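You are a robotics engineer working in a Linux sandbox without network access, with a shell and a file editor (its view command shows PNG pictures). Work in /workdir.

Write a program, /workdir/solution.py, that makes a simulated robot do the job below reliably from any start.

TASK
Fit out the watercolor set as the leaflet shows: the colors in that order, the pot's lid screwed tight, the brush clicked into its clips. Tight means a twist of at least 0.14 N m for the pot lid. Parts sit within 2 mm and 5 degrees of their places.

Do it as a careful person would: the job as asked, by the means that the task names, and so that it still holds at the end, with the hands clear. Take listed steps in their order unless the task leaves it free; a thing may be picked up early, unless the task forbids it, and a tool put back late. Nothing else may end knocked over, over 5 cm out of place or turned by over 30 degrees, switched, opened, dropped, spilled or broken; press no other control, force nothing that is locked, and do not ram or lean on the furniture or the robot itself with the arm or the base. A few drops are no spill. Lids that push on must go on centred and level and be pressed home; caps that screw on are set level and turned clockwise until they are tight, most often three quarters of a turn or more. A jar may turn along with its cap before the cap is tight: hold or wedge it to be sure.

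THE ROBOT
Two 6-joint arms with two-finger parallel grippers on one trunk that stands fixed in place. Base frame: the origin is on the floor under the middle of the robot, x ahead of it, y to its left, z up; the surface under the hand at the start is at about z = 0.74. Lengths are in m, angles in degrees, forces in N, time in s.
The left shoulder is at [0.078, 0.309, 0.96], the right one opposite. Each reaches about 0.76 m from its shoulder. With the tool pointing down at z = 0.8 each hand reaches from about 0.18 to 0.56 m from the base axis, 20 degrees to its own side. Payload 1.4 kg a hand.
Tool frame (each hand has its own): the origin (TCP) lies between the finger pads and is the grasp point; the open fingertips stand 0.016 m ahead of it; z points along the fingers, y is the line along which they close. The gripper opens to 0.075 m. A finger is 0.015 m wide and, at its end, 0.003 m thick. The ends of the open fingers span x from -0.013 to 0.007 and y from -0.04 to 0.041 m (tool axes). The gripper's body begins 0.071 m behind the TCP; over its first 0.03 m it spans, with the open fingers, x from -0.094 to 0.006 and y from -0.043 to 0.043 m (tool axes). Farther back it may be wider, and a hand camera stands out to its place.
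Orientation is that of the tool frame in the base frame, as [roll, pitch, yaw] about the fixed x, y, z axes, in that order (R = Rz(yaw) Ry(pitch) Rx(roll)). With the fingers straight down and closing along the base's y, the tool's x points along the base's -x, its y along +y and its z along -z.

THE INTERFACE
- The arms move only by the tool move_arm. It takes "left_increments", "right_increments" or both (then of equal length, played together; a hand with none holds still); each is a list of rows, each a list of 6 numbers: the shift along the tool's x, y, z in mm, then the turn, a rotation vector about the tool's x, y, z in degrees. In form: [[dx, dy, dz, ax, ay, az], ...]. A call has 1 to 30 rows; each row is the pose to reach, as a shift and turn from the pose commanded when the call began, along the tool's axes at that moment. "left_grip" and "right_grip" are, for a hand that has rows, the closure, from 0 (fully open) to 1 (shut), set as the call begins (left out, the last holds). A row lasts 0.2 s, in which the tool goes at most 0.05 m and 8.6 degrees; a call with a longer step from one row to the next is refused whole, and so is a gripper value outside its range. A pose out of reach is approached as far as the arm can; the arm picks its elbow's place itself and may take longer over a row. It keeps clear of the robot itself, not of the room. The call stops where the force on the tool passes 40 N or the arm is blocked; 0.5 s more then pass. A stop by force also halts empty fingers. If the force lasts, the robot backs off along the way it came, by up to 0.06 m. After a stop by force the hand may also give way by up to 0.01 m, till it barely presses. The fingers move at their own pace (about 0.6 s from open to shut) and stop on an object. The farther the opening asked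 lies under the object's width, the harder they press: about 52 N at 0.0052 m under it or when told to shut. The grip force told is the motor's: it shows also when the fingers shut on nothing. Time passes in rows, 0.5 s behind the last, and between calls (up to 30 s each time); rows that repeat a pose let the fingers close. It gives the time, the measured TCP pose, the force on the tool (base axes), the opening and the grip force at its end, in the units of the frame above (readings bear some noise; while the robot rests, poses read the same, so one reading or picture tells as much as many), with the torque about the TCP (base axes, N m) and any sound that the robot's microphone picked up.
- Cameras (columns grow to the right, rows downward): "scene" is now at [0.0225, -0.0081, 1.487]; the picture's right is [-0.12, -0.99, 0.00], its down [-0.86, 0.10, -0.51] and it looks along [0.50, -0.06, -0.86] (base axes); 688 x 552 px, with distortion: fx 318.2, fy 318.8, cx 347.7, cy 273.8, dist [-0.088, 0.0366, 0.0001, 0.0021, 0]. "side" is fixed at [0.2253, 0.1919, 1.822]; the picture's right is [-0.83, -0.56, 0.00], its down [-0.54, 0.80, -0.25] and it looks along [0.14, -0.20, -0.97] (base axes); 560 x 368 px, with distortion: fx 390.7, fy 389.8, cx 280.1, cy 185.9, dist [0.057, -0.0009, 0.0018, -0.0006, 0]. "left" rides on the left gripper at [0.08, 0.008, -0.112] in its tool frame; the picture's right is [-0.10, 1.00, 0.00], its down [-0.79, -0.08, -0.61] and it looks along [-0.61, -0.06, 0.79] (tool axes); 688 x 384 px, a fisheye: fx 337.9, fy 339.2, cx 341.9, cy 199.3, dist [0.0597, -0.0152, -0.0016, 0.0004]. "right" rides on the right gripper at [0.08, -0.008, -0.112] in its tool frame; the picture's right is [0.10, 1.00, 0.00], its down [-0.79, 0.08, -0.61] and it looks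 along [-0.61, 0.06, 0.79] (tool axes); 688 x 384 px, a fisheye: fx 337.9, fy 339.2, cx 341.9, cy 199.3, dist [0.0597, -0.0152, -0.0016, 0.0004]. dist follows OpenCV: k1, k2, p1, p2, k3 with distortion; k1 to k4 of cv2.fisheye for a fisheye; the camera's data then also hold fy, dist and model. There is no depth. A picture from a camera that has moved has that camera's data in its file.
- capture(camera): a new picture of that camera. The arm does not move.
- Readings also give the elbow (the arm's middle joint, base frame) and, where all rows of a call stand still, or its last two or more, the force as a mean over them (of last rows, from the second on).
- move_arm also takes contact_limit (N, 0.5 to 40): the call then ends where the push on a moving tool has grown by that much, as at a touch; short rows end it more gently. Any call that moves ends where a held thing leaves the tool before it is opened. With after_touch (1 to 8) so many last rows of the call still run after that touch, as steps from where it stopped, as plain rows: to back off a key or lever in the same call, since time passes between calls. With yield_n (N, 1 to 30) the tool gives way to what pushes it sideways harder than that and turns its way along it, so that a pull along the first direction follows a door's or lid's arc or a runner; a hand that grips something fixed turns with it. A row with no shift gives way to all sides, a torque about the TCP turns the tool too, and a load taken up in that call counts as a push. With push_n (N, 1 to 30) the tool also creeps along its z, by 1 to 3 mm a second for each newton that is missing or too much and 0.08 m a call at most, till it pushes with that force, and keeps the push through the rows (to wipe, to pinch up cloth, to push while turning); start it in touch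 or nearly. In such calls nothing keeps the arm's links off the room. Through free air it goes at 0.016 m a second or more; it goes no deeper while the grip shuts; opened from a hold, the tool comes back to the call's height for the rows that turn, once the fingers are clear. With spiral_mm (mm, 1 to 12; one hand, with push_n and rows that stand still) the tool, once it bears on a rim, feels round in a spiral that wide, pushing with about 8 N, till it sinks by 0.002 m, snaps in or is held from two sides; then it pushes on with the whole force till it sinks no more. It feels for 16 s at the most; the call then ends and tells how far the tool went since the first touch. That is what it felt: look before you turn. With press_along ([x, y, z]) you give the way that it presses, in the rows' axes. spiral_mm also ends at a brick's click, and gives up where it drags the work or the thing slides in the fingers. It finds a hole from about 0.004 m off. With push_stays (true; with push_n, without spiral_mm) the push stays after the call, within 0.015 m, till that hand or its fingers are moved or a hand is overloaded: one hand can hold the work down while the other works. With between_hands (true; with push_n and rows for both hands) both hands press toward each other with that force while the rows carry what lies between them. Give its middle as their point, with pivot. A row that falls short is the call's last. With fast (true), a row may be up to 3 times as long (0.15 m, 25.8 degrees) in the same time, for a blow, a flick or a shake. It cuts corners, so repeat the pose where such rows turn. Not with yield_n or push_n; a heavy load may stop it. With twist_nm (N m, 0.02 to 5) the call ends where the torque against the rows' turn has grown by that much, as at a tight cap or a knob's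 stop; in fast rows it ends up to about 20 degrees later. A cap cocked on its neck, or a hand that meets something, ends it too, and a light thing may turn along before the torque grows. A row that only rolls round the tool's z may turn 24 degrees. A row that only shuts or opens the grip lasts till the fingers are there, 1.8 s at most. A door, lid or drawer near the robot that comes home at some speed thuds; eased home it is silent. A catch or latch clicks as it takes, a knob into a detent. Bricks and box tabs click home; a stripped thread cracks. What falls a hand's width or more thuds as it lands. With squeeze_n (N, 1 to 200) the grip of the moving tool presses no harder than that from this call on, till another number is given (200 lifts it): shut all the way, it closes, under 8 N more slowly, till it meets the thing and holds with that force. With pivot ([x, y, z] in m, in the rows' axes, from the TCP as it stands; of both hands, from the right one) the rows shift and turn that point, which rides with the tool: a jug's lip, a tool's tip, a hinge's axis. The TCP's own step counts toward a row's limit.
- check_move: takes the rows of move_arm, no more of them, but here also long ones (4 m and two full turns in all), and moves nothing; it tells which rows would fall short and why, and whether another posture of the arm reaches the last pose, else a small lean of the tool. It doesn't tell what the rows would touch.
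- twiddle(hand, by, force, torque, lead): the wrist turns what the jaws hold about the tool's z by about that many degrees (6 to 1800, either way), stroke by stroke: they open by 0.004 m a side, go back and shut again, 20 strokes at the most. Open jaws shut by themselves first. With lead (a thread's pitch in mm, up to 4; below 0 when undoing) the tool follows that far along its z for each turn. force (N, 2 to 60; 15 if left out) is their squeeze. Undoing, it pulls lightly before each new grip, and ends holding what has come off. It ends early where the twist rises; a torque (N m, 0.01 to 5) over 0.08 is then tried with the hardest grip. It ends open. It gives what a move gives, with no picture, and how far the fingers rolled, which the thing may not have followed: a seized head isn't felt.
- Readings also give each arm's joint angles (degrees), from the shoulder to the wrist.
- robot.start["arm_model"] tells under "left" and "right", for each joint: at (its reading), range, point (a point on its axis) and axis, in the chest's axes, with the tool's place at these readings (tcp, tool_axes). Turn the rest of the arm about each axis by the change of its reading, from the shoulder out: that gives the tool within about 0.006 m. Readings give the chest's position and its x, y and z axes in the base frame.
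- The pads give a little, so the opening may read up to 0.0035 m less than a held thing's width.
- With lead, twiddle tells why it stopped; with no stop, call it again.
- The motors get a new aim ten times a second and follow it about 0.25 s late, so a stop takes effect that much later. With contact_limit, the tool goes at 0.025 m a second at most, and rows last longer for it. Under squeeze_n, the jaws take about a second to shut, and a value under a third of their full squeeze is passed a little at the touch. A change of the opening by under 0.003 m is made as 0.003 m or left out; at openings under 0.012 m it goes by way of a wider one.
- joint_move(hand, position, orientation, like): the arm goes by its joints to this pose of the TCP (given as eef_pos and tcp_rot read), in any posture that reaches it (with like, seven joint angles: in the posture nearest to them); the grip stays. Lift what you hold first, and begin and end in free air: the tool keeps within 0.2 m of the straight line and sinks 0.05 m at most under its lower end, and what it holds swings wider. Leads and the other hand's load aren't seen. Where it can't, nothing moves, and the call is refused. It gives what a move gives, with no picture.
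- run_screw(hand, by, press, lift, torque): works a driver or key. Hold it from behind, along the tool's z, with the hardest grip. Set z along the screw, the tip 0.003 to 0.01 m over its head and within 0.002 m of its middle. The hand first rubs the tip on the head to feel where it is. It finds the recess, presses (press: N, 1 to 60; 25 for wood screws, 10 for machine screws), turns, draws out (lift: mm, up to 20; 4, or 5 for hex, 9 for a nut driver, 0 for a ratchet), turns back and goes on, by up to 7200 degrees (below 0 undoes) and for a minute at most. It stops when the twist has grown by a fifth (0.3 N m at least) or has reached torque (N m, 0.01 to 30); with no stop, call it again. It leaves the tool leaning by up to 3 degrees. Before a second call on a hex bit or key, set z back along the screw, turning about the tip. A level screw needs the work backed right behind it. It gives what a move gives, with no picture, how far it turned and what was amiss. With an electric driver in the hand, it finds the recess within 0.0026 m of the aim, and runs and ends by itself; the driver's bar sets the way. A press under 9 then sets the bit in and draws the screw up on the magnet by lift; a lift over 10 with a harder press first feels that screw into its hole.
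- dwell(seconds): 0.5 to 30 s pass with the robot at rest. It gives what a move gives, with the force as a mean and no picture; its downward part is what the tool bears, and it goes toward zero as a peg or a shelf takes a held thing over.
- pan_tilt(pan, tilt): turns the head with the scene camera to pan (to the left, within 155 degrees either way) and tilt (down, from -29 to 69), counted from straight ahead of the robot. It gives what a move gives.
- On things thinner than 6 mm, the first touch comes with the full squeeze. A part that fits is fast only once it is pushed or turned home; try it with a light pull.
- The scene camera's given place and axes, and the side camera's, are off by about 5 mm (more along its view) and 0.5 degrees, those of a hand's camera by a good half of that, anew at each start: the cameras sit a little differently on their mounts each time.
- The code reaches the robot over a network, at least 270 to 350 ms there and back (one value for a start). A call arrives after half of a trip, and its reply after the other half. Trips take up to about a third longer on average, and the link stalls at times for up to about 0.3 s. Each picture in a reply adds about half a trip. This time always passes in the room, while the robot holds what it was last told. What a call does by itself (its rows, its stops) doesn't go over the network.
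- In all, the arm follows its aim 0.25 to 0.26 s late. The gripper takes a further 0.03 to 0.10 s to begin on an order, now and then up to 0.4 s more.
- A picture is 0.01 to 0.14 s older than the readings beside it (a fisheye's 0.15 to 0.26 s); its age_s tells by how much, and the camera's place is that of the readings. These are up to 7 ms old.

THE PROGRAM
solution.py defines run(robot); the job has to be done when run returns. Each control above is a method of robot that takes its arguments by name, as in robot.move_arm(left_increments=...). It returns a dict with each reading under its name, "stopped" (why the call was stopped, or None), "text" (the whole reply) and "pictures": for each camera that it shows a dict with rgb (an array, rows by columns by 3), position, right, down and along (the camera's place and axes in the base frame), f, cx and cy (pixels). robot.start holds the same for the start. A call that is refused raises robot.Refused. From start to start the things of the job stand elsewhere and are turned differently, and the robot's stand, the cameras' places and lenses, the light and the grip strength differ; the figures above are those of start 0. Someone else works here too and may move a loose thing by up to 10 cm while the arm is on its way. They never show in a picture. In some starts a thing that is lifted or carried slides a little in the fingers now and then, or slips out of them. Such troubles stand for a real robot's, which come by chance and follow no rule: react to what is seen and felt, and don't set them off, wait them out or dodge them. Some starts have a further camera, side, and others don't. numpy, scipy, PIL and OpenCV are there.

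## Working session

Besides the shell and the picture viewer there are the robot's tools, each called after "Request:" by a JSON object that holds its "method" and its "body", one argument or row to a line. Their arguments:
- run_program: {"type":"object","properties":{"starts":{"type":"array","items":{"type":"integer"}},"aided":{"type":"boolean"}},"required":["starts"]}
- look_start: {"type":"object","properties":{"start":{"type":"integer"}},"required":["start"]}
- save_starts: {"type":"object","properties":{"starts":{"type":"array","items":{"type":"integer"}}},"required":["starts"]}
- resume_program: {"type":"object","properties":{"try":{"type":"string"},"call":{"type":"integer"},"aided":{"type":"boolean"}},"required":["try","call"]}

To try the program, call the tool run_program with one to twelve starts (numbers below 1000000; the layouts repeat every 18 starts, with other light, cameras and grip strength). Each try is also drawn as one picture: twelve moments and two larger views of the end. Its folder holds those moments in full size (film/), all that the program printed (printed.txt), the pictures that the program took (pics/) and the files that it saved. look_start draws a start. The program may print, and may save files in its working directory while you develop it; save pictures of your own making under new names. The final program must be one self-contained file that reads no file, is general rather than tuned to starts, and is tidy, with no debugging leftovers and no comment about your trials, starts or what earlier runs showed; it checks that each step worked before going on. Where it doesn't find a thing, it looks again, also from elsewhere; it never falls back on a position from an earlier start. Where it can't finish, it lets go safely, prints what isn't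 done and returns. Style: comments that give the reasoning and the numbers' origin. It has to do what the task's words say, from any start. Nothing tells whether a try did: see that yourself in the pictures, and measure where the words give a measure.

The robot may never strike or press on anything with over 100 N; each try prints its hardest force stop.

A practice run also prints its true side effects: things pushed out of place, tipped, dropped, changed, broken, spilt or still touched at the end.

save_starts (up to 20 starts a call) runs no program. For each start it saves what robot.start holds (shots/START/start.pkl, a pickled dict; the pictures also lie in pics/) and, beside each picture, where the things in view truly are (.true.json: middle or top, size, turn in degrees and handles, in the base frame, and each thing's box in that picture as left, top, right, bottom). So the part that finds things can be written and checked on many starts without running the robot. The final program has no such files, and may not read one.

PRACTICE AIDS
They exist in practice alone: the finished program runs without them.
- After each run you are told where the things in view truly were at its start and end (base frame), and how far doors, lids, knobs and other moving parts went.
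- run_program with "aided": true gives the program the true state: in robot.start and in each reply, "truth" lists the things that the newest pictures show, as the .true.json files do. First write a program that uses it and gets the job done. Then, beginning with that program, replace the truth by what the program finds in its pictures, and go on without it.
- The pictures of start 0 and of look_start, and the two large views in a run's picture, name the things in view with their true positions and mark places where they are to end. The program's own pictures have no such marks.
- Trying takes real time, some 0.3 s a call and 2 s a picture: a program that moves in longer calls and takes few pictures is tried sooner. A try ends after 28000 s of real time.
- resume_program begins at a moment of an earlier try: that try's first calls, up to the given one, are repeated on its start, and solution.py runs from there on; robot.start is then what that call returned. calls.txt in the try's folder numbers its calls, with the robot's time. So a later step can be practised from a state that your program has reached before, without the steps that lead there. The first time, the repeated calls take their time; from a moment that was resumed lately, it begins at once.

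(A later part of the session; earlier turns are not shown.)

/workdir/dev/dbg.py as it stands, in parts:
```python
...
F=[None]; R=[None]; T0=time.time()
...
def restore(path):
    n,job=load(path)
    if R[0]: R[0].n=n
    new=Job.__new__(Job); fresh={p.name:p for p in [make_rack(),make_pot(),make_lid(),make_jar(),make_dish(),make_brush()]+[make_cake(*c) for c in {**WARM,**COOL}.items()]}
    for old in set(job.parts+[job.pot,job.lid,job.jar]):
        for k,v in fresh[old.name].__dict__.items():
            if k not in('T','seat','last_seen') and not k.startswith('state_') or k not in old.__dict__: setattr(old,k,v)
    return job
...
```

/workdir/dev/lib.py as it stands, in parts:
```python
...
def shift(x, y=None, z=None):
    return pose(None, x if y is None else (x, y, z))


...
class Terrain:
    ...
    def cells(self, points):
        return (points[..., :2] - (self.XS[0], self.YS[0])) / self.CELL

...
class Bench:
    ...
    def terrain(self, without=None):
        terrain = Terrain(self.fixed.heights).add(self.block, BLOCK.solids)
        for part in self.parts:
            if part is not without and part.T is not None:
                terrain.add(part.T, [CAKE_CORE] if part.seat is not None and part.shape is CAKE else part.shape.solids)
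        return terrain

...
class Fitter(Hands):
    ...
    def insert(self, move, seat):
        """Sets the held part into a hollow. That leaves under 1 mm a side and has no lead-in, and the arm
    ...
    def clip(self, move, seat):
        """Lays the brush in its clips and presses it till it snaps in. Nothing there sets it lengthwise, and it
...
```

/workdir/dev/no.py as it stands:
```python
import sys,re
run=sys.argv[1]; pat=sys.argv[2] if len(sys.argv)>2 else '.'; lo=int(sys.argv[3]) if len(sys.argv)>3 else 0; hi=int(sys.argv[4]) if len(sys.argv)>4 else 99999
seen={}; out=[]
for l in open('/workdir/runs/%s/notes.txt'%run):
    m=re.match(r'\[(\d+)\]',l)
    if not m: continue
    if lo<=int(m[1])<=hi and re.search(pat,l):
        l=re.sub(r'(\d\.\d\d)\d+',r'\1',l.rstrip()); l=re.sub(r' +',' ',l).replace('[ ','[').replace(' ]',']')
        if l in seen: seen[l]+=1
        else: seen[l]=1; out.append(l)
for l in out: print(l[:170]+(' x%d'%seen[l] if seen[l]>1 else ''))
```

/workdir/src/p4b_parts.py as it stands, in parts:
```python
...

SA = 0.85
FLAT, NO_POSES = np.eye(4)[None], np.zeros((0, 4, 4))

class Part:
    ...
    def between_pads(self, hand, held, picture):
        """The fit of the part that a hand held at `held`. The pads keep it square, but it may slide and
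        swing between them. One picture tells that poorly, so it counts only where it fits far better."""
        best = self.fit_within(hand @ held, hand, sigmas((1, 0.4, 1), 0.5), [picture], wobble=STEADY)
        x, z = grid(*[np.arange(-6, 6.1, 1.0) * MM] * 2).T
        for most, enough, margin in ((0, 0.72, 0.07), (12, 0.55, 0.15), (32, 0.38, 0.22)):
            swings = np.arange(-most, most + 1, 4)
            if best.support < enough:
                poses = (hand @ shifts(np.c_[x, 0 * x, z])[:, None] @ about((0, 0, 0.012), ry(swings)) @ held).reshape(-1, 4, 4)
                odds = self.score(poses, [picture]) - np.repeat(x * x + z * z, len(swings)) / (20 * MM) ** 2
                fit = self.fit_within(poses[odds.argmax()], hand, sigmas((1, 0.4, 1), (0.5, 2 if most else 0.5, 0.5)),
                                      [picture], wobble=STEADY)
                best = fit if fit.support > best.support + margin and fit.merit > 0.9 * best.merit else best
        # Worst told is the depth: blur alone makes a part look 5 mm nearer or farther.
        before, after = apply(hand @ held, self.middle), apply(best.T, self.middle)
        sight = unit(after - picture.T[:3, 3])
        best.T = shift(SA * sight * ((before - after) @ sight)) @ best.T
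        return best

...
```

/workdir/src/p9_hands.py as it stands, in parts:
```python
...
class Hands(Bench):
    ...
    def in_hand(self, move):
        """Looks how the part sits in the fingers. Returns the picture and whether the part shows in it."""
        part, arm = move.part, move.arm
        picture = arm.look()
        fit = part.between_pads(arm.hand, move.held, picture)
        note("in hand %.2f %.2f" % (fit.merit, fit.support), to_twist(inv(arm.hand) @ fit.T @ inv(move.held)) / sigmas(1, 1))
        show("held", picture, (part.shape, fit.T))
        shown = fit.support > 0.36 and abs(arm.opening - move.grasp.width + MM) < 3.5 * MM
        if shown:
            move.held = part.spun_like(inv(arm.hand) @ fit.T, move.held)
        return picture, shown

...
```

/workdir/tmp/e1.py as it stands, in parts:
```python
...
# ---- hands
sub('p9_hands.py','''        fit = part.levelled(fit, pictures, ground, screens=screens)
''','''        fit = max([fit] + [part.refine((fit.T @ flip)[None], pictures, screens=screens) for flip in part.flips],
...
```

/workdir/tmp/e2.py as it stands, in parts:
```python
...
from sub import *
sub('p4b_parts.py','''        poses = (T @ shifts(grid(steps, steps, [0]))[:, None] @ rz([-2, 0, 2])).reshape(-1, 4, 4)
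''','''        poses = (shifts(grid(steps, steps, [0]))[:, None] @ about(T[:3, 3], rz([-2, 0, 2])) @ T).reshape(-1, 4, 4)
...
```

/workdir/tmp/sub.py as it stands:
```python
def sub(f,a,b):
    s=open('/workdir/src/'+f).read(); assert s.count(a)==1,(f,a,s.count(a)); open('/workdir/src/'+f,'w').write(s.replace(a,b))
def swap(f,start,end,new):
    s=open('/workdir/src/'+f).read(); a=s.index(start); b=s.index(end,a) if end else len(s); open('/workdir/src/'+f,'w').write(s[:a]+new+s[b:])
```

```bash
cd /workdir && python - <<'E'
import sys; sys.path.insert(0,'tmp')
from sub import *
sub('p4b_parts.py',"SA = 0.85\n","")
sub('p4b_parts.py',"shift(SA * sight","shift(0.85 * sight")
sub('p9_hands.py',"fit.support > 0.36 and","fit.support > 0.33 and")
E
python build.py; for s in 39 41 42 43 44 47 52; do echo == $s; sed -n '/MARK brush/,$p' runs/027_start$s/notes.txt | grep "inspect brush\|in clips\|TRUE brush\|press 24\|heard\|snap\|TROUBLE\|PLAN" | cut -c1-150 | head -24; done
```

```text
2516 lines
== 39
[618] PLAN brush right w 10 lean 0 10 cost 0.4 last
[623] inspect brush merit 0.63 0.64 [ 4.1  1.   0.1  0.2 -0.  -0. ] foot 753.6
[636] in clips 0.53 0.0 [-0.7 -1.4  1. ] [1.1 1.1 3.8] False
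[636] TRUE brush [3.7 0.9 2. ] tilt 1 yaw 0.0 [0.765, 0.776]
[642] in clips 0.54 0.0 [ 3.   0.1 -2.7] [ 0.4 -0.5 -1.2] False
[642] TRUE brush [1.6 0.4 9. ] tilt 2 yaw 0.0 [0.772, 0.782]
[650] TROUBLE the block doesn't show where it was
[662] PLAN brush right w 10 lean 0 10 cost 1.3 last
[666] inspect brush merit 0.63 0.67 [-1.6 -0.3  1.  -0.1  0.  -0. ] foot 738.4
[680] in clips 0.48 0.0 [ 2.2 -0.9  1. ] [-0.  -0.3  5.9] False
[680] TRUE brush [0.5 4.7 6. ] tilt 1 yaw 0.0 [0.769, 0.779]
[685] in clips 0.55 0.0 [-0.4 -0.5 -0.4] [ 1.9  1.6 -0.3] False
[685] TRUE brush [ 4.5 -0.3  1. ] tilt 1 yaw 0.0 [0.764, 0.775]
[689] press 24 [-1.8, -1.5, 23.7] None [-4.1 -1.4 -3.6]
[690] TRUE brush [ 4.5 -0.3  1. ] tilt 0 yaw 0.0 [0.764, 0.774]
[697] in clips 0.55 1.5 [ 0.5 -4.3 -1. ] [3.2 1.8 2.3] False
[697] TRUE brush [ 2.1 -1.8  8. ] tilt 1 yaw 0.0 [0.771, 0.782]
[703] in clips 0.34 1.5 [ 3.8 -2.1 -7.8] [1.1 1.9 6.4] False
[703] TRUE brush [ 2.4 -0.8 18. ] tilt 3 yaw 0.0 [0.78, 0.791]
[704] TROUBLE out of reach
[711] PLAN brush right w 10 lean 14 14 cost 1.0 last
[716] inspect brush merit 0.60 0.69 [-5.4  0.4  2.4  0.3 -0.  -0. ] foot 737.5
[733] in clips 0.62 0.0 [0.5 0.9 1.1] [-0.9 -1.3  0.4] False
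[733] TRUE brush [-0.4  0.8  2. ] tilt 1 yaw 0.0 [0.765, 0.775]
== 41
[567] PLAN brush right w 10 lean 0 0 cost 0.0 last
[572] inspect brush merit 0.57 0.65 [ 0.5 -1.7  0.7  0.3  0.   0. ] foot 754.6
[586] in clips 0.58 0.0 [-0.6  0.3  0.5] [-0.3 -1.1 -0.3] False
[586] TRUE brush [ 0.4 -0.4  1. ] tilt 7 yaw 0.0 [0.763, 0.775]
[588] press 15 [0.7, 0.0, 15.8] snap [ 0.9 -1.  -2.3]
[590] TRUE brush [-0.6 -0.3  1. ] tilt 7 yaw 0.0 [0.763, 0.775]
[597] TRUE brush [-0.6 -0.3  1. ] tilt 7 yaw 0.0 [0.763, 0.775]
[610] TRUE brush [-0.6 -0.3  1. ] tilt 7 yaw 0.0 [0.763, 0.775]
== 42
[636] PLAN brush right w 10 lean 8 8 cost 0.3 last
[641] inspect brush merit 0.54 0.64 [-1.   0.8 -3.3 -0.8  0.  -0. ] foot 752.0
[654] in clips 0.51 0.0 [-0.9  0.6  0.5] [-1.4  0.1 -2.9] False
[654] TRUE brush [-3.3 -0.1  3. ] tilt 11 yaw 0.0 [0.765, 0.778]
[658] press 24 [1.4, 1.4, 22.1] None [-2.  -1.  -5.5]
[659] TRUE brush [-4.3 -0.2  1. ] tilt 11 yaw 0.0 [0.763, 0.775]
[663] in clips 0.54 1.5 [-1.  -2.   1.1] [-2.8 -1.1  2.3] False
[663] TRUE brush [-6.  -2.4  6. ] tilt 12 yaw 0.0 [0.768, 0.781]
[670] in clips 0.50 1.5 [-0.9  0.6  1.1] [-1.1  0.1 -3.6] False
[670] TRUE brush [-6.3 -0.5  2. ] tilt 11 yaw 0.0 [0.764, 0.776]
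[675] in clips 0.55 1.5 [-0.3 -1.9  0. ] [-1.6 -1.7  1.9] False
[675] TRUE brush [-6.  -2.4  6. ] tilt 12 yaw 0.0 [0.768, 0.781]
[679] press 24 [2.5, 1.1, 20.8] None [-0.  -0.2 -8.6]
[680] TRUE brush [-6.3 -0.5  1. ] tilt 9 yaw 0.0 [0.763, 0.775]
[685] in clips 0.49 -1.5 [-1.4  0.3  4.6] [-2.1 -0.5 -2.1] False
[685] TRUE brush [-5.3 -0.3  3. ] tilt 9 yaw 0.0 [0.765, 0.777]
[692] in clips 0.53 -1.5 [-1.6 -2.2 -2.2] [-0.2 -0.1  0.2] False
[692] TRUE brush [ 0.1 -2.7  6. ] tilt 9 yaw 0.0 [0.768, 0.78]
[696] in clips 0.51 -1.5 [-1.6 -0.6  0.7] [-0.6 -0.5 -2.3] False
[696] TRUE brush [-3.2 -1.1  5. ] tilt 9 yaw 0.0 [0.768, 0.779]
[700] press 24 [-0.8, -0.5, 20.5] None [-2.5 -1.4 -7.8]
[701] TRUE brush [-4.3 -0.2  1. ] tilt 9 yaw 0.0 [0.763, 0.775]
[706] in clips 0.50 0.7 [1.5 1.4 0.3] [-0.9  0.6  0.3] False
[706] TRUE brush [-5.4  0.7  9. ] tilt 9 yaw 0.0 [0.771, 0.783]
== 43
[658] PLAN brush right w 10 lean 0 0 cost 0.0 last
[662] inspect brush merit 0.62 0.73 [ 5.8  4.1 -0.1  0.6 -0.   0. ] foot 754.2
[674] in clips 0.60 0.0 [-0.3 -0.6 -0.7] [0.5 1.3 0.2] False
[674] TRUE brush [-0.3 -0.4  2. ] tilt 12 yaw 0.0 [0.764, 0.777]
[677] press 20 [2.1, 0.7, 18.2] snap [-1.4  0.1 -3.8]
[678] press 24 [-2.8, -1.0, 20.6] None [-1.8  0.1 -4.3]
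[679] TRUE brush [-0.4  0.6  1. ] tilt 12 yaw 0.0 [0.763, 0.775]
[686] TRUE brush [-0.4  0.6  1. ] tilt 12 yaw 0.0 [0.763, 0.775]
[695] TRUE brush [-0.4  0.6  1. ] tilt 12 yaw 0.0 [0.763, 0.775]
== 44
[628] PLAN brush right w 10 lean 0 0 cost 0.0 last
[636] inspect brush merit 0.60 0.64 [ 1.1 -0.3  0.3 -0.1 -0.  -0. ] foot 754.2
[646] in clips 0.61 0.0 [-0.5 -0.2  0.3] [ 0.   0.8 -0.9] False
[646] TRUE brush [-0.3  0.3  1. ] tilt 17 yaw 1.0 [0.762, 0.777]
[647] press 10 [0.1, 0.4, 8.6] snap [-1.  -0.5 -1.4]
[649] TRUE brush [-0.3  0.3  1. ] tilt 17 yaw 1.0 [0.762, 0.776]
[656] TRUE brush [-0.3  0.3  1. ] tilt 17 yaw 1.0 [0.762, 0.776]
[665] TRUE brush [-0.3  0.3  1. ] tilt 17 yaw 1.0 [0.762, 0.776]
== 47
[475] PLAN brush right w 10 lean 0 0 cost 0.0 last
[479] inspect brush merit 0.65 0.70 [ 1.7  1.8  0.7 -0.   0.  -0. ] foot 755.2
[492] in clips 0.61 0.0 [-1.2 -0.4 -0.8] [-0.4  0.1 -0.6] False
[492] TRUE brush [ 0.4 -0.4  1. ] tilt 9 yaw 0.0 [0.764, 0.775]
[494] press 15 [-0.3, -0.4, 12.2] snap [-1.  -0.6 -1.2]
[496] TRUE brush [ 0.4 -0.4  1. ] tilt 9 yaw 0.0 [0.763, 0.775]
[503] TRUE brush [ 0.4 -0.4  1. ] tilt 9 yaw 0.0 [0.763, 0.775]
[512] TRUE brush [ 0.4 -0.4  1. ] tilt 9 yaw 0.0 [0.763, 0.775]
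== 52
[822] PLAN brush right w 10 lean 0 0 cost 0.0 last
[826] inspect brush merit 0.55 0.52 [ 0.1 -0.8  0.6  1.  -0.  -0. ] foot 753.5
[837] in clips 0.57 0.0 [1.3 2.1 1.2] [2.  0.8 2. ] False
[837] TRUE brush [-0.4  1.6  5. ] tilt 8 yaw 1.0 [0.767, 0.779]
[841] in clips 0.56 0.0 [-0.8  0.   0. ] [-0.  -0.  -1.6] False
[841] TRUE brush [ 0.5 -0.5  1. ] tilt 8 yaw 1.0 [0.763, 0.775]
[844] press 20 [-0.4, 0.3, 18.2] snap [-1.1  0.3 -4.1]
[845] press 24 [0.8, 0.0, 22.3] None [-2.   0.3 -5. ]
[846] TRUE brush [-0.4  0.6  1. ] tilt 8 yaw 1.0 [0.763, 0.775]
[853] TRUE brush [-0.4  0.6  1. ] tilt 8 yaw 1.0 [0.763, 0.775]
[862] TRUE brush [-0.4  0.6  1. ] tilt 8 yaw 1.0 [0.763, 0.775]
```

```bash
cd /workdir && sed -n '/MARK lid/,$p' runs/027_start50/notes.txt | grep -v "settle\|sight" | cut -c1-170 | head -24; echo; grep -h "capped" runs/02[3-7]_start*/notes.txt | awk '{print}' | sed 's/.*capped//' | tr -d '[]' | awk '{printf "(%s,%s,%s) ",$1,$2,$3}' | cut -c1-2200; cat dev/tz.py | head -20
```

```text
[411] MARK lid real 1293 clock 923.1
[411] PLAN lid right w 43 lean 0 0 cost 0.0 last
[415] inspect lid merit 0.84 0.82 [ 2.9 -1.  -0.7 -0.   0.  -0. ] foot 739.3
[418] closed 41.8 of 43 [ 1.   1.3 -2.7 -0.3  0.  -0.1]
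[419] in hand 0.70 0.77 [-0.  -0.1 -3.8  0.  -0.2  0. ]
[419] bite off 1.0 [-0.3  1.  -1. ]
[422] in hand 0.72 0.78 [ 0.1  0.  -0.1 -0.1  0.1 -0. ]
[427] capped [ 0.7 -0.   2. ]
[434] JUDGE lid seated 0.46/0.35 wrong 1 0.47 free 0.74/0.80 [ -1.3   0.1   2.7  -1.6 -15.   -0. ] [-1.7 -0.1  0.2  0.1 -0.1 -2. ]
[434] TRUE lid [-3.3  1.1  2.2] tilt 15 yaw 35.0 [0.788, 0.817]
[434] TROUBLE the lid doesn't sit right
[434] PLAN lid right w 43 lean 8 8 cost 1.0 last
[438] inspect lid merit 0.77 0.69 [-1.6  0.7 -1.2 -0.5  0.3  0. ] foot 788.9
[441] closed 42.2 of 43 [-0.6  1.  -0.4  0.2 -0.2  0.1]
[442] in hand 0.75 0.78 [  5.8   0.1  -0.7  -0.2 -13.4   0. ]
[442] bite off 0.9 [ 1.2  3.3 -0.9]
[443] TROUBLE that is out of the right arm's reach
[443] TROUBLE that is out of the right arm's reach
[443] TROUBLE that is out of the right arm's reach
[443] TROUBLE that is out of the right arm's reach
[443] TROUBLE that is out of the right arm's reach
[443] TROUBLE that is out of the right arm's reach
[443] TROUBLE that is out of the right arm's reach
[443] TROUBLE that is out of the right arm's reach

(0.1,-2.2,3.3) (0.1,0.1,-1.3) (-0.4,-0.4,-1.8) (0.6,-0.2,-2.7) (1.9,-0.6,3.5) (1.4,-0.7,1.2) (-1.2,-0.2,0.) (1.6,1.6,4.) (-0.8,0.2,3.9) (2.1,1.4,3.7) (1.2,0.,5.2) (1.4,0.7,1.7) (-1.3,-0.3,4.7) (1.6,-0.6,3.7) (0.6,0.5,4.4) (-0.8,-1.5,1.3) (-0.2,-0.8,5.1) (0.1,0.1,4.2) (0.7,-0.1,4.3) (-0.5,-0.4,3.9) (0.1,-0.6,4.6) (-0.4,-0.6,4.7) (1.3,0.8,5.1) (-0.6,-1.5,4.9) (-1.3,-2.9,6.7) (0.2,-3.6,6.6) (2.1,-4.4,4.9) (-0.1,-3.5,6.6) (-0.3,-0.7,6.9) (-0.3,-2.2,6.7) (1.3,-5.8,6.) (3.3,-4.4,4.8) (1.2,-1.4,4.2) (0.7,-1.8,4.6) (-0.,0.,4.7) (0.9,-0.4,5.) (-0.6,-0.4,-0.1) (2.4,-0.4,1.4) (3.7,0.6,4.2) (-0.2,-0.1,0.1) (-0.3,-1.1,-1.9) (1.4,-0.,3.6) (1.3,0.6,4.4) (-0.1,0.4,-1.1) (-0.2,0.5,5.4) (-0.4,-0.8,-0.6) (0.2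,0.1,5.8) (-0.2,2.1,6.) (0.7,1.9,5.3) (-0.2,3.,5.2) (-0.3,2.3,5.6) (-1.,0.7,0.) (2.4,-0.5,4.8) (1.4,1.9,4.2) (0.6,0.,-0.7) (1.6,0.3,6.1) (1.5,0.4,6.1) (0.2,0.2,1.4) (-0.2,-0.2,-2.1) (2.1,1.4,2.) (2.,1.8,5.8) (1.2,1.,5.6) (0.8,0.8,4.4) (1.9,1.3,5.5) (-0.2,-0.4,4.2) (2.6,0.3,5.3) (-0.4,-0.4,-0.5) (0.7,-0.,2.) (-0.7,-1.9,3.2) (0.9,0.4,3.4) (1.,1.4,3.3) (0.3,-1.,3.7) (-0.3,-0.4,0.) 
import sys; sys.path.insert(0,'/workdir/dev')
import kin0,numpy as np
L=kin0.readlog('/workdir/runs/'+sys.argv[1]); last=None
for name,kw,r in L[1:]:
    if int(sys.argv[2])<=r['n']<=int(sys.argv[3]) and name=='capture' and r.get('truth'):
        b=[t for t in r['truth'] if 'block' in t['name']]
        if not b: continue
        s=' '.join('%s(%d,%d,%d|%d)'%(t['name'][-4:],*np.round(np.array(t['centre'])*1e3),t['tilt']) for t in r['truth'] if any(k in t['name'] for k in sys.argv[4].split(',')) and 'board' not in t['name'] and np.hypot(*(np.array(t['centre'])-b[0]['centre'])[:2])<float(sys.argv[5] if len(sys.argv)>5 else .13))
        if s!=last: print(r['n'],s)
        last=s
```

```bash
cd /workdir && grep "drag\|pulled\|pressed\|inspect rack\|TROUBLE\|locate rack\|PLAN rack\|block " runs/027_start37/notes.txt | cut -c1-150 | head -50; ls runs/027_start37 | head -30; ls shots | head -30
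```

```text
[4] block 0.83 [ 574.1 -105.3  740. ] -93.25820123122276
[41] block 0.83 [ 574.1 -105.3  740. ] -93.30755152547925
[81] block 0.83 [ 574.1 -105.3  740. ] -93.2826599392563
[81] locate rack 0.8384949044017841 [731.8 -15.3 738.4]
[81] locate rack 0.8383807931056452 [582.3 162.8 747.2]
[86] inspect rack merit 0.82 0.77 [ 0.4  1.1 -0.9 -0.   0.   0.2] foot 739.1
[86] drag right [-18.1 -67.6   0. ] [ 24.   85.3  29.9  14.9 103.8  90.3]
[90] pressed [ 2.2 -0.2 -2.3] [4.7, 1.5, 2.8]
[91] pulled [-19.4 -54.8  -7.4] [3.9, 3.3, 0.9]
[93] PLAN rack right w 53 lean 49 49 cost 11.1 last
[97] inspect rack merit 0.69 0.53 [ 21.5 -17.3  -1.2  -0.    0.    3.7] foot 738.8
[97] TROUBLE the rack lies otherwise than was thought
[101] inspect rack merit 0.82 0.78 [ 0.7  2.7 -1.7  0.   0.  -0.6] foot 738.3
[101] drag right [ -7.8 -29.    0. ] [ 20.9  75.9  45.2  14.8 102.   91.3]
[103] pressed [ 0.6  2.3 -0.9] [6.2, 3.7, 2.7]
[104] pulled [ -6.4 -14.2  -1.9] [5.1, 4.5, 1.3]
[106] PLAN rack right w 53 lean 49 49 cost 11.6 last
[110] inspect rack merit 0.72 0.55 [  4.8 -12.3  -1.9  -0.    0.    1.1] foot 738.1
[110] TROUBLE the rack lies otherwise than was thought
[115] inspect rack merit 0.81 0.79 [ 0.4  1.7 -0.   0.  -0.  -0.3] foot 740.0
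[115] drag right [ 0. 30.  0.] [ 19.4  72.7  51.5  11.8 102.   91.2]
[118] pressed [-1.6 -0.5 -2.4] [-2.3, -1.4, 3.8]
[119] pulled [ 4.2 19.2 -2.1] [-5.1, -3.0, 4.4]
[125] inspect rack merit 0.80 0.78 [-14.    7.2  -0.3  -0.    0.   -1.3] foot 739.7
[125] TROUBLE the rack lies otherwise than was thought
[133] inspect rack merit 0.76 0.67 [-2.1  0.1 -3.2 -0.   0.  -0.1] foot 736.8
[133] drag left [-12.9  48.3   0. ] [ 28.8  86.   30.9   9.5  74.7 -88. ]
[136] pressed [ 1.  -1.8 -1.1] [5.1, -2.6, 2.0]
[137] pulled [-13.8  34.3  -1.8] [4.6, -4.0, 2.2]
[148] inspect rack merit 0.72 0.52 [-7.7  4.4 -0.7 -0.  -0.  -0.5] foot 739.3
[148] drag right [ 18.1 -67.6   0. ] [22.4 78.9 39.  19.6 93.5 97.6]
[153] pressed [ 0.6 -0.5 -2.7] [-1.8, -0.4, 3.4]
[154] pulled [ 16.5 -50.7  -2.6] [5.5, 4.6, 2.7]
[160] inspect rack merit 0.80 0.74 [18.  -5.5 -0.2  0.   0.  -0.6] foot 739.8
[160] TROUBLE the rack lies otherwise than was thought
[165] inspect rack merit 0.70 0.57 [ 0.9 -2.7 -2.5 -0.   0.   0.2] foot 737.5
[165] drag right [-7.8 29.   0. ] [ 19.6  76.   45.3   9.2  73.2 -56.5]
[169] pressed [-4.1  0.9 -4.6] [-1.5, -0.5, 4.4]
[170] pulled [-5.3 17.1 -4.5] [-5.6, -3.6, 4.2]
[177] inspect rack merit 0.80 0.78 [-29.2   9.4  -0.4  -0.    0.   -0.1] foot 739.6
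[177] TROUBLE the rack lies otherwise than was thought
[182] inspect rack merit 0.76 0.64 [ 2.  -3.5 -3.8 -0.   0.   0.3] foot 736.2
[182] drag right [-7.8 29.   0. ] [ 19.8  76.6  44.4   9.5  73.3 -56.5]
[185] pressed [-3.1  0.4 -3.3] [-4.1, -1.1, 2.8]
[186] pulled [-4.3 18.4 -3.2] [-6.2, -4.6, 2.5]
[188] PLAN rack left w 38 lean 20 20 cost 4.7 [440. 125. 748.]
[195] inspect rack merit 0.79 0.78 [ 0.  -0.  -1.6  0.  -0.  -0.3] foot 746.4
[214] PLAN rack right w 38 lean 24 24 cost 2.0 last
[222] inspect rack merit 0.76 0.68 [-1.6  0.9  0.3 -0.  -0.  -0.4] foot 748.3
[303] TROUBLE the purple cake doesn't sit right
calls.txt
ck_0081.pkl
ck_0188.pkl
ck_0259.pkl
ck_0346.pkl
ck_0410.pkl
ck_0456.pkl
ck_0482.pkl
ck_0505.pkl
ck_0543.pkl
ck_0625.pkl
ck_0671.pkl
ck_0696.pkl
ck_0724.pkl
film
film.png
keep_0081_pictures.pkl
log.pkl
notes.txt
pics
printed.txt
raw
solution.py
0
1
10
11
12
13
14
15
16
17
2
3
4
5
6
7
8
9
```

```bash
cd /workdir && cat > dev/y1.py <<'E'
import sys; sys.path.insert(0,'/workdir/dev')
from dbg import *
F[0]=sys.stdout
def plot(job,extra=[],k=3):
    t=job.terrain(); h=t.heights
    im=cv2.applyColorMap(np.clip((h-.74)/.05*255,0,255).astype(np.uint8),cv2.COLORMAP_VIRIDIS); im[~job.top]//=2; im[~job.top]+=60
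    im=cv2.resize(im,None,fx=k,fy=k,interpolation=cv2.INTER_NEAREST)
    P=lambda p:tuple(int(v) for v in (t.cells(np.array(p))*k)[::-1])
    for a in job.arms:
        for r in (.55,.6,.65): cv2.circle(im,P(a.kin.foot),int(r/t.CELL*k),(255,255,255),1)
    for a,b in extra: cv2.arrowedLine(im,P(a),P(b),(0,0,255),2)
    return im[50*k:440*k,130*k:670*k][::-1,::-1]
if __name__=='__main__':
    ims=[plot(restore(p),k=1) for p in sys.argv[1:]]
    cv2.imwrite('tmp/a.png',np.vstack([np.hstack(ims[i:i+2]) for i in range(0,len(ims),2)]))
E
ls -d runs/02[3-7]_start{1,13,37,49,2,20,5,41,12,48} 2>/dev/null; grep -l "drag" runs/02[3-7]_start*/notes.txt
```

```text
runs/023_start1
runs/023_start12
runs/023_start13
runs/023_start2
runs/024_start12
runs/025_start12
runs/026_start12
runs/027_start37
runs/027_start41
runs/027_start48
runs/027_start49
runs/023_start1/notes.txt
runs/023_start12/notes.txt
runs/023_start13/notes.txt
runs/023_start6/notes.txt
runs/027_start37/notes.txt
runs/027_start48/notes.txt
runs/027_start49/notes.txt
```

```bash
cd /workdir && for r in 023_start1 023_start12 023_start13 023_start6 027_start48 027_start49; do echo == $r; grep "drag\|PLAN rack" runs/$r/notes.txt | cut -c1-110 | head -7; done; python dev/y1.py runs/027_start37/ck_0081.pkl $(ls runs/027_start49/ck_* | head -1) $(ls runs/027_start48/ck_* | head -1) $(ls runs/027_start42/ck_* | head -1)
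```

```text
== 023_start1
[77] PLAN rack left w 38 lean 10 10 cost 8.9 [440. 125. 748.]
[92] PLAN rack right w 53 lean 30 30 cost 6.2 last
[99] PLAN rack right w 53 lean 36 36 cost 7.9 last
[130] PLAN rack right w 38 lean 42 42 cost 6.4 last
[144] PLAN rack right w 53 lean 30 30 cost 6.7 last
[178] PLAN rack right w 38 lean 42 42 cost 7.1 last
[221] PLAN rack right w 38 lean 42 42 cost 6.8 last
== 023_start12
[76] PLAN rack left w 38 lean 24 24 cost 1.8 last
[99] PLAN rack left w 38 lean 36 36 cost 3.8 last
[120] PLAN rack left w 38 lean 36 36 cost 4.2 last
[228] drag left [-50.   86.6   0. ] [ 18.2  73.4  47.9  18.2 101.1  89.9]
== 023_start13
[132] drag left [-43.3  25.    0. ] [ 23.1  81.3  36.   15.2  86.7 -94.7]
[137] PLAN rack left w 53 lean 45 45 cost 10.3 last
[145] drag left [-21.2  21.2   0. ] [ 19.7  78.1  37.   25.  103.   91. ]
[150] PLAN rack left w 53 lean 45 45 cost 9.6 last
[154] PLAN rack left w 53 lean 49 49 cost 12.7 last
[184] PLAN rack left w 38 lean 20 20 cost 0.7 last
== 023_start6
[78] PLAN rack left w 38 lean 19 16 cost 1.3 last
[100] PLAN rack left w 38 lean 24 24 cost 1.8 last
[317] drag left [86.6 50.   0. ] [ 11.5  46.7  95.5  -4.5  88.4 -13.7]
[340] drag left [49.5 49.5  0. ] [ 9.9 50.5 84.9  8.4 87.6  0.4]
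== 027_start48
[83] PLAN rack left w 38 lean 24 24 cost 1.9 last
[106] PLAN rack left w 38 lean 30 30 cost 3.6 last
[207] drag right [ -65.  -112.6    0. ] [ 30.8   nan   nan   nan   nan -86.7]
[212] drag right [ -65.  -112.6    0. ] [ 31.4  88.3  27.5   7.1 106.7  87.6]
== 027_start49
[89] drag left [-43.3  25.    0. ] [ 23.   81.4  35.8  15.6  86.3 -95.1]
[94] PLAN rack left w 53 lean 45 45 cost 9.9 last
[104] drag left [-21.2  21.2   0. ] [ 23.4  77.8  40.   21.   87.3 -95.1]
[109] PLAN rack left w 53 lean 45 45 cost 9.2 last
[114] PLAN rack left w 53 lean 49 49 cost 13.6 last
[139] PLAN rack left w 53 lean 41 41 cost 8.8 last
[165] PLAN rack left w 38 lean 30 30 cost 1.2 last
```

View /workdir/tmp/a.png

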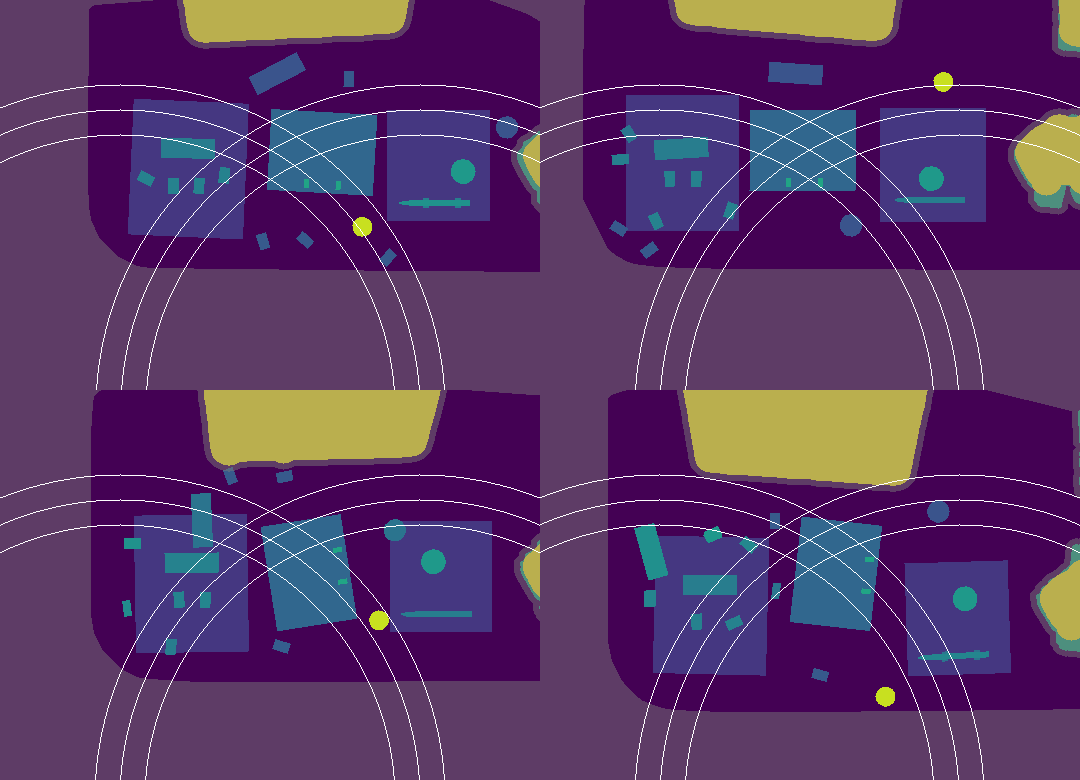

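```bash
cd /workdir && python dev/no.py 027_start49 "." 84 165 | grep -v "sight\|settle" | cut -c1-130 | head -60
```

```text
[84] block 0.80 [578. 13.4 740.] -90.35
[84] locate rack 0.80 [731.9 27.7 739.3]
[84] locate rack 0.74 [581.9 256.5 747.3]
[84] locate yellow cake 0.78 [520.8 226.2 747.4]
[84] locate orange cake 0.62 [422.3 381.2 738.5]
[84] locate red cake 0.72 [521.3 279.3 745.7]
[84] locate pink cake 0.78 [378.8 320.3 738.5]
[84] locate purple cake 0.78 [457.7 158. 746.9]
[84] locate blue cake 0.76 [436.7 307. 746.1]
[84] locate green cake 0.75 [560.2 376.3 741.6]
[84] locate brown cake 0.77 [610.9 361.1 745.7]
[84] locate pot 0.73 [715.2 -267.8 738.9]
[84] locate lid 0.79 [428.1 -83. 738.9]
[84] locate dish 0.52 [521.6 -243.7 746.6]
[84] locate brush 0.66 [478.8 -260.8 756.3]
[84] MARK rack real 310 clock 172.8
[89] inspect rack merit 0.77 0.62 [1. -0.2 -2.8 -0. 0. -0.4] foot 737.2
[89] drag left [-43.3 25. 0.] [23. 81.4 35.8 15.6 86.3 -95.1]
[91] pressed [2.2 -0.3 -0.3] [5.8, -2.3, 3.6]
[92] pulled [-40.6 16.9 -2.9] [5.7, -3.1, 0.9]
[94] PLAN rack left w 53 lean 45 45 cost 9.9 last
[99] inspect rack merit 0.72 0.61 [-12.6 -20.3 -1.3 -0. 0. 0.8] foot 738.7
[99] TROUBLE the rack lies otherwise than was thought
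[104] inspect rack merit 0.67 0.53 [-3.9 -1.5 -6.9 -0. 0. -0.] foot 733.1
[104] drag left [-21.2 21.2 0.] [23.4 77.8 40. 21. 87.3 -95.1]
[106] pressed [2.3 -0.5 3.6] [-1.4, -0.4, 4.5]
[107] pulled [-14.9 9. 2.9] [4.9, -3.4, 2.5]
[109] PLAN rack left w 53 lean 45 45 cost 9.2 last
[114] inspect rack merit 0.64 0.48 [-11. -13.3 -2.3 -0. 0. 4.1] foot 737.7
[114] TROUBLE the rack lies otherwise than was thought
[114] PLAN rack left w 53 lean 49 49 cost 13.6 last
[119] inspect rack merit 0.69 0.50 [-0. -0.6 -1.1 0. 0. -1.8] foot 738.9
[123] closed 54.3 of 53 [-1.9 0.8 -0.6 -0.2 -0.3 -0.1]
[124] in hand 0.52 0.45 [-1.1 0.3 0.5 -0.1 0.5 -0.3]
[124] bite off -1.4 [-0.1 -0.3 1.4]
[125] costs [3.2 5.7 3.2 5.7 7.1 8.8 7.1 8.9]
[125] insert (1, 1) 1
[127] in hand 0.70 0.60 [2.3 -0.3 -2.3 0.1 -0.3 0.3]
[127] TROUBLE the block doesn't show where it was
[132] block 0.81 [569.3 14.3 740.] -90.22
[135] in hand 0.61 0.45 [1.3 0.2 1.4 0.2 -1.9 0.1]
[139] PLAN rack left w 53 lean 41 41 cost 8.8 last
[143] inspect rack merit 0.70 0.55 [-0.3 1.7 -3. -0. 0. 0.4] foot 737.0
[149] closed 54.5 of 53 [-2.1 -0.7 -1.5 -0.1 -0.1 -0.1]
[150] in hand 0.56 0.40 [-0.7 0.4 0.5 0.4 -0.8 0.3]
[150] bite off -2.4 [-0.2 0.5 2.4]
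[151] costs [2. 4. 2. 4. 5.8 7.2 5.8 7.3]
[151] insert (1, 1) 1
[154] in hand 0.67 0.54 [0.2 0.3 -0.3 0. -1.1 0.2]
[157] level [-2. 3.7 -0.5 -0. 0.5 -0.1] [3.5, -1.9, 1.0]
[158] in hand 0.60 0.45 [0. 0.2 -0. 0.5 0. -0.]
[158] set [-0.3 2.4 0.1]
[158] TRUE rack [0.8 0.1 2.2] tilt 2 yaw 0.0 [0.75, 0.76]
[165] JUDGE rack seated 0.76/0.65 wrong 1 0.49 free 0.76/0.66 [-0.2 0.9 -0.5 0.3 0.1 0.] [-0.4 0.7 -0.3 0.1 0.1 0.]
[165] TRUE rack [0.8 0.1 0.2] tilt 0 yaw 0.0 [0.75, 0.76]
[165] MARK rack real 555 clock 375.9
[165] PLAN rack left w 38 lean 30 30 cost 1.2 last
```

```bash
cd /workdir && python dev/tz.py 027_start49 1 170 block,rack 0.2 | cut -c1-120; python dev/tz.py 027_start37 80 190 block,rack 0.19 | cut -c1-120
```

```text
4 lock(574,15,755|0) rack(728,30,746|0)
93 lock(574,15,755|0) rack(704,40,746|0)
108 lock(574,15,755|0) rack(694,46,746|0)
112 lock(574,15,755|0) rack(694,47,746|0)
124 lock(574,15,755|0) rack(694,47,747|0)
127 lock(565,16,755|0) rack(606,60,772|9)
132 lock(565,16,755|0)
135 lock(565,16,755|0) rack(408,104,762|5)
141 lock(565,16,755|0) rack(411,102,746|0)
150 lock(565,16,755|0) rack(411,101,746|0)
154 lock(565,16,755|0) rack(600,61,776|10)
158 lock(565,16,755|0) rack(609,53,761|2)
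163 lock(565,16,755|0) rack(609,53,759|0)
81 lock(576,-112,755|0) rack(733,-22,746|0)
92 lock(576,-112,755|0) rack(720,-61,746|0)
95 lock(576,-112,755|0) rack(719,-64,746|0)
105 lock(576,-112,755|0) rack(716,-77,746|0)
108 lock(575,-112,755|0) rack(717,-83,746|0)
120 lock(575,-112,755|0) rack(719,-68,746|0)
123 lock(575,-112,755|0) rack(718,-68,746|0)
138 lock(575,-112,755|0) rack(705,-35,746|0)
145 lock(575,-112,755|0) rack(704,-33,746|0)
155 lock(575,-112,755|0) rack(720,-80,746|0)
158 lock(575,-112,755|0) rack(721,-80,746|0)
175 lock(575,-112,755|0) rack(720,-79,746|0)
187 lock(575,-112,755|0) rack(720,-78,746|0)
```

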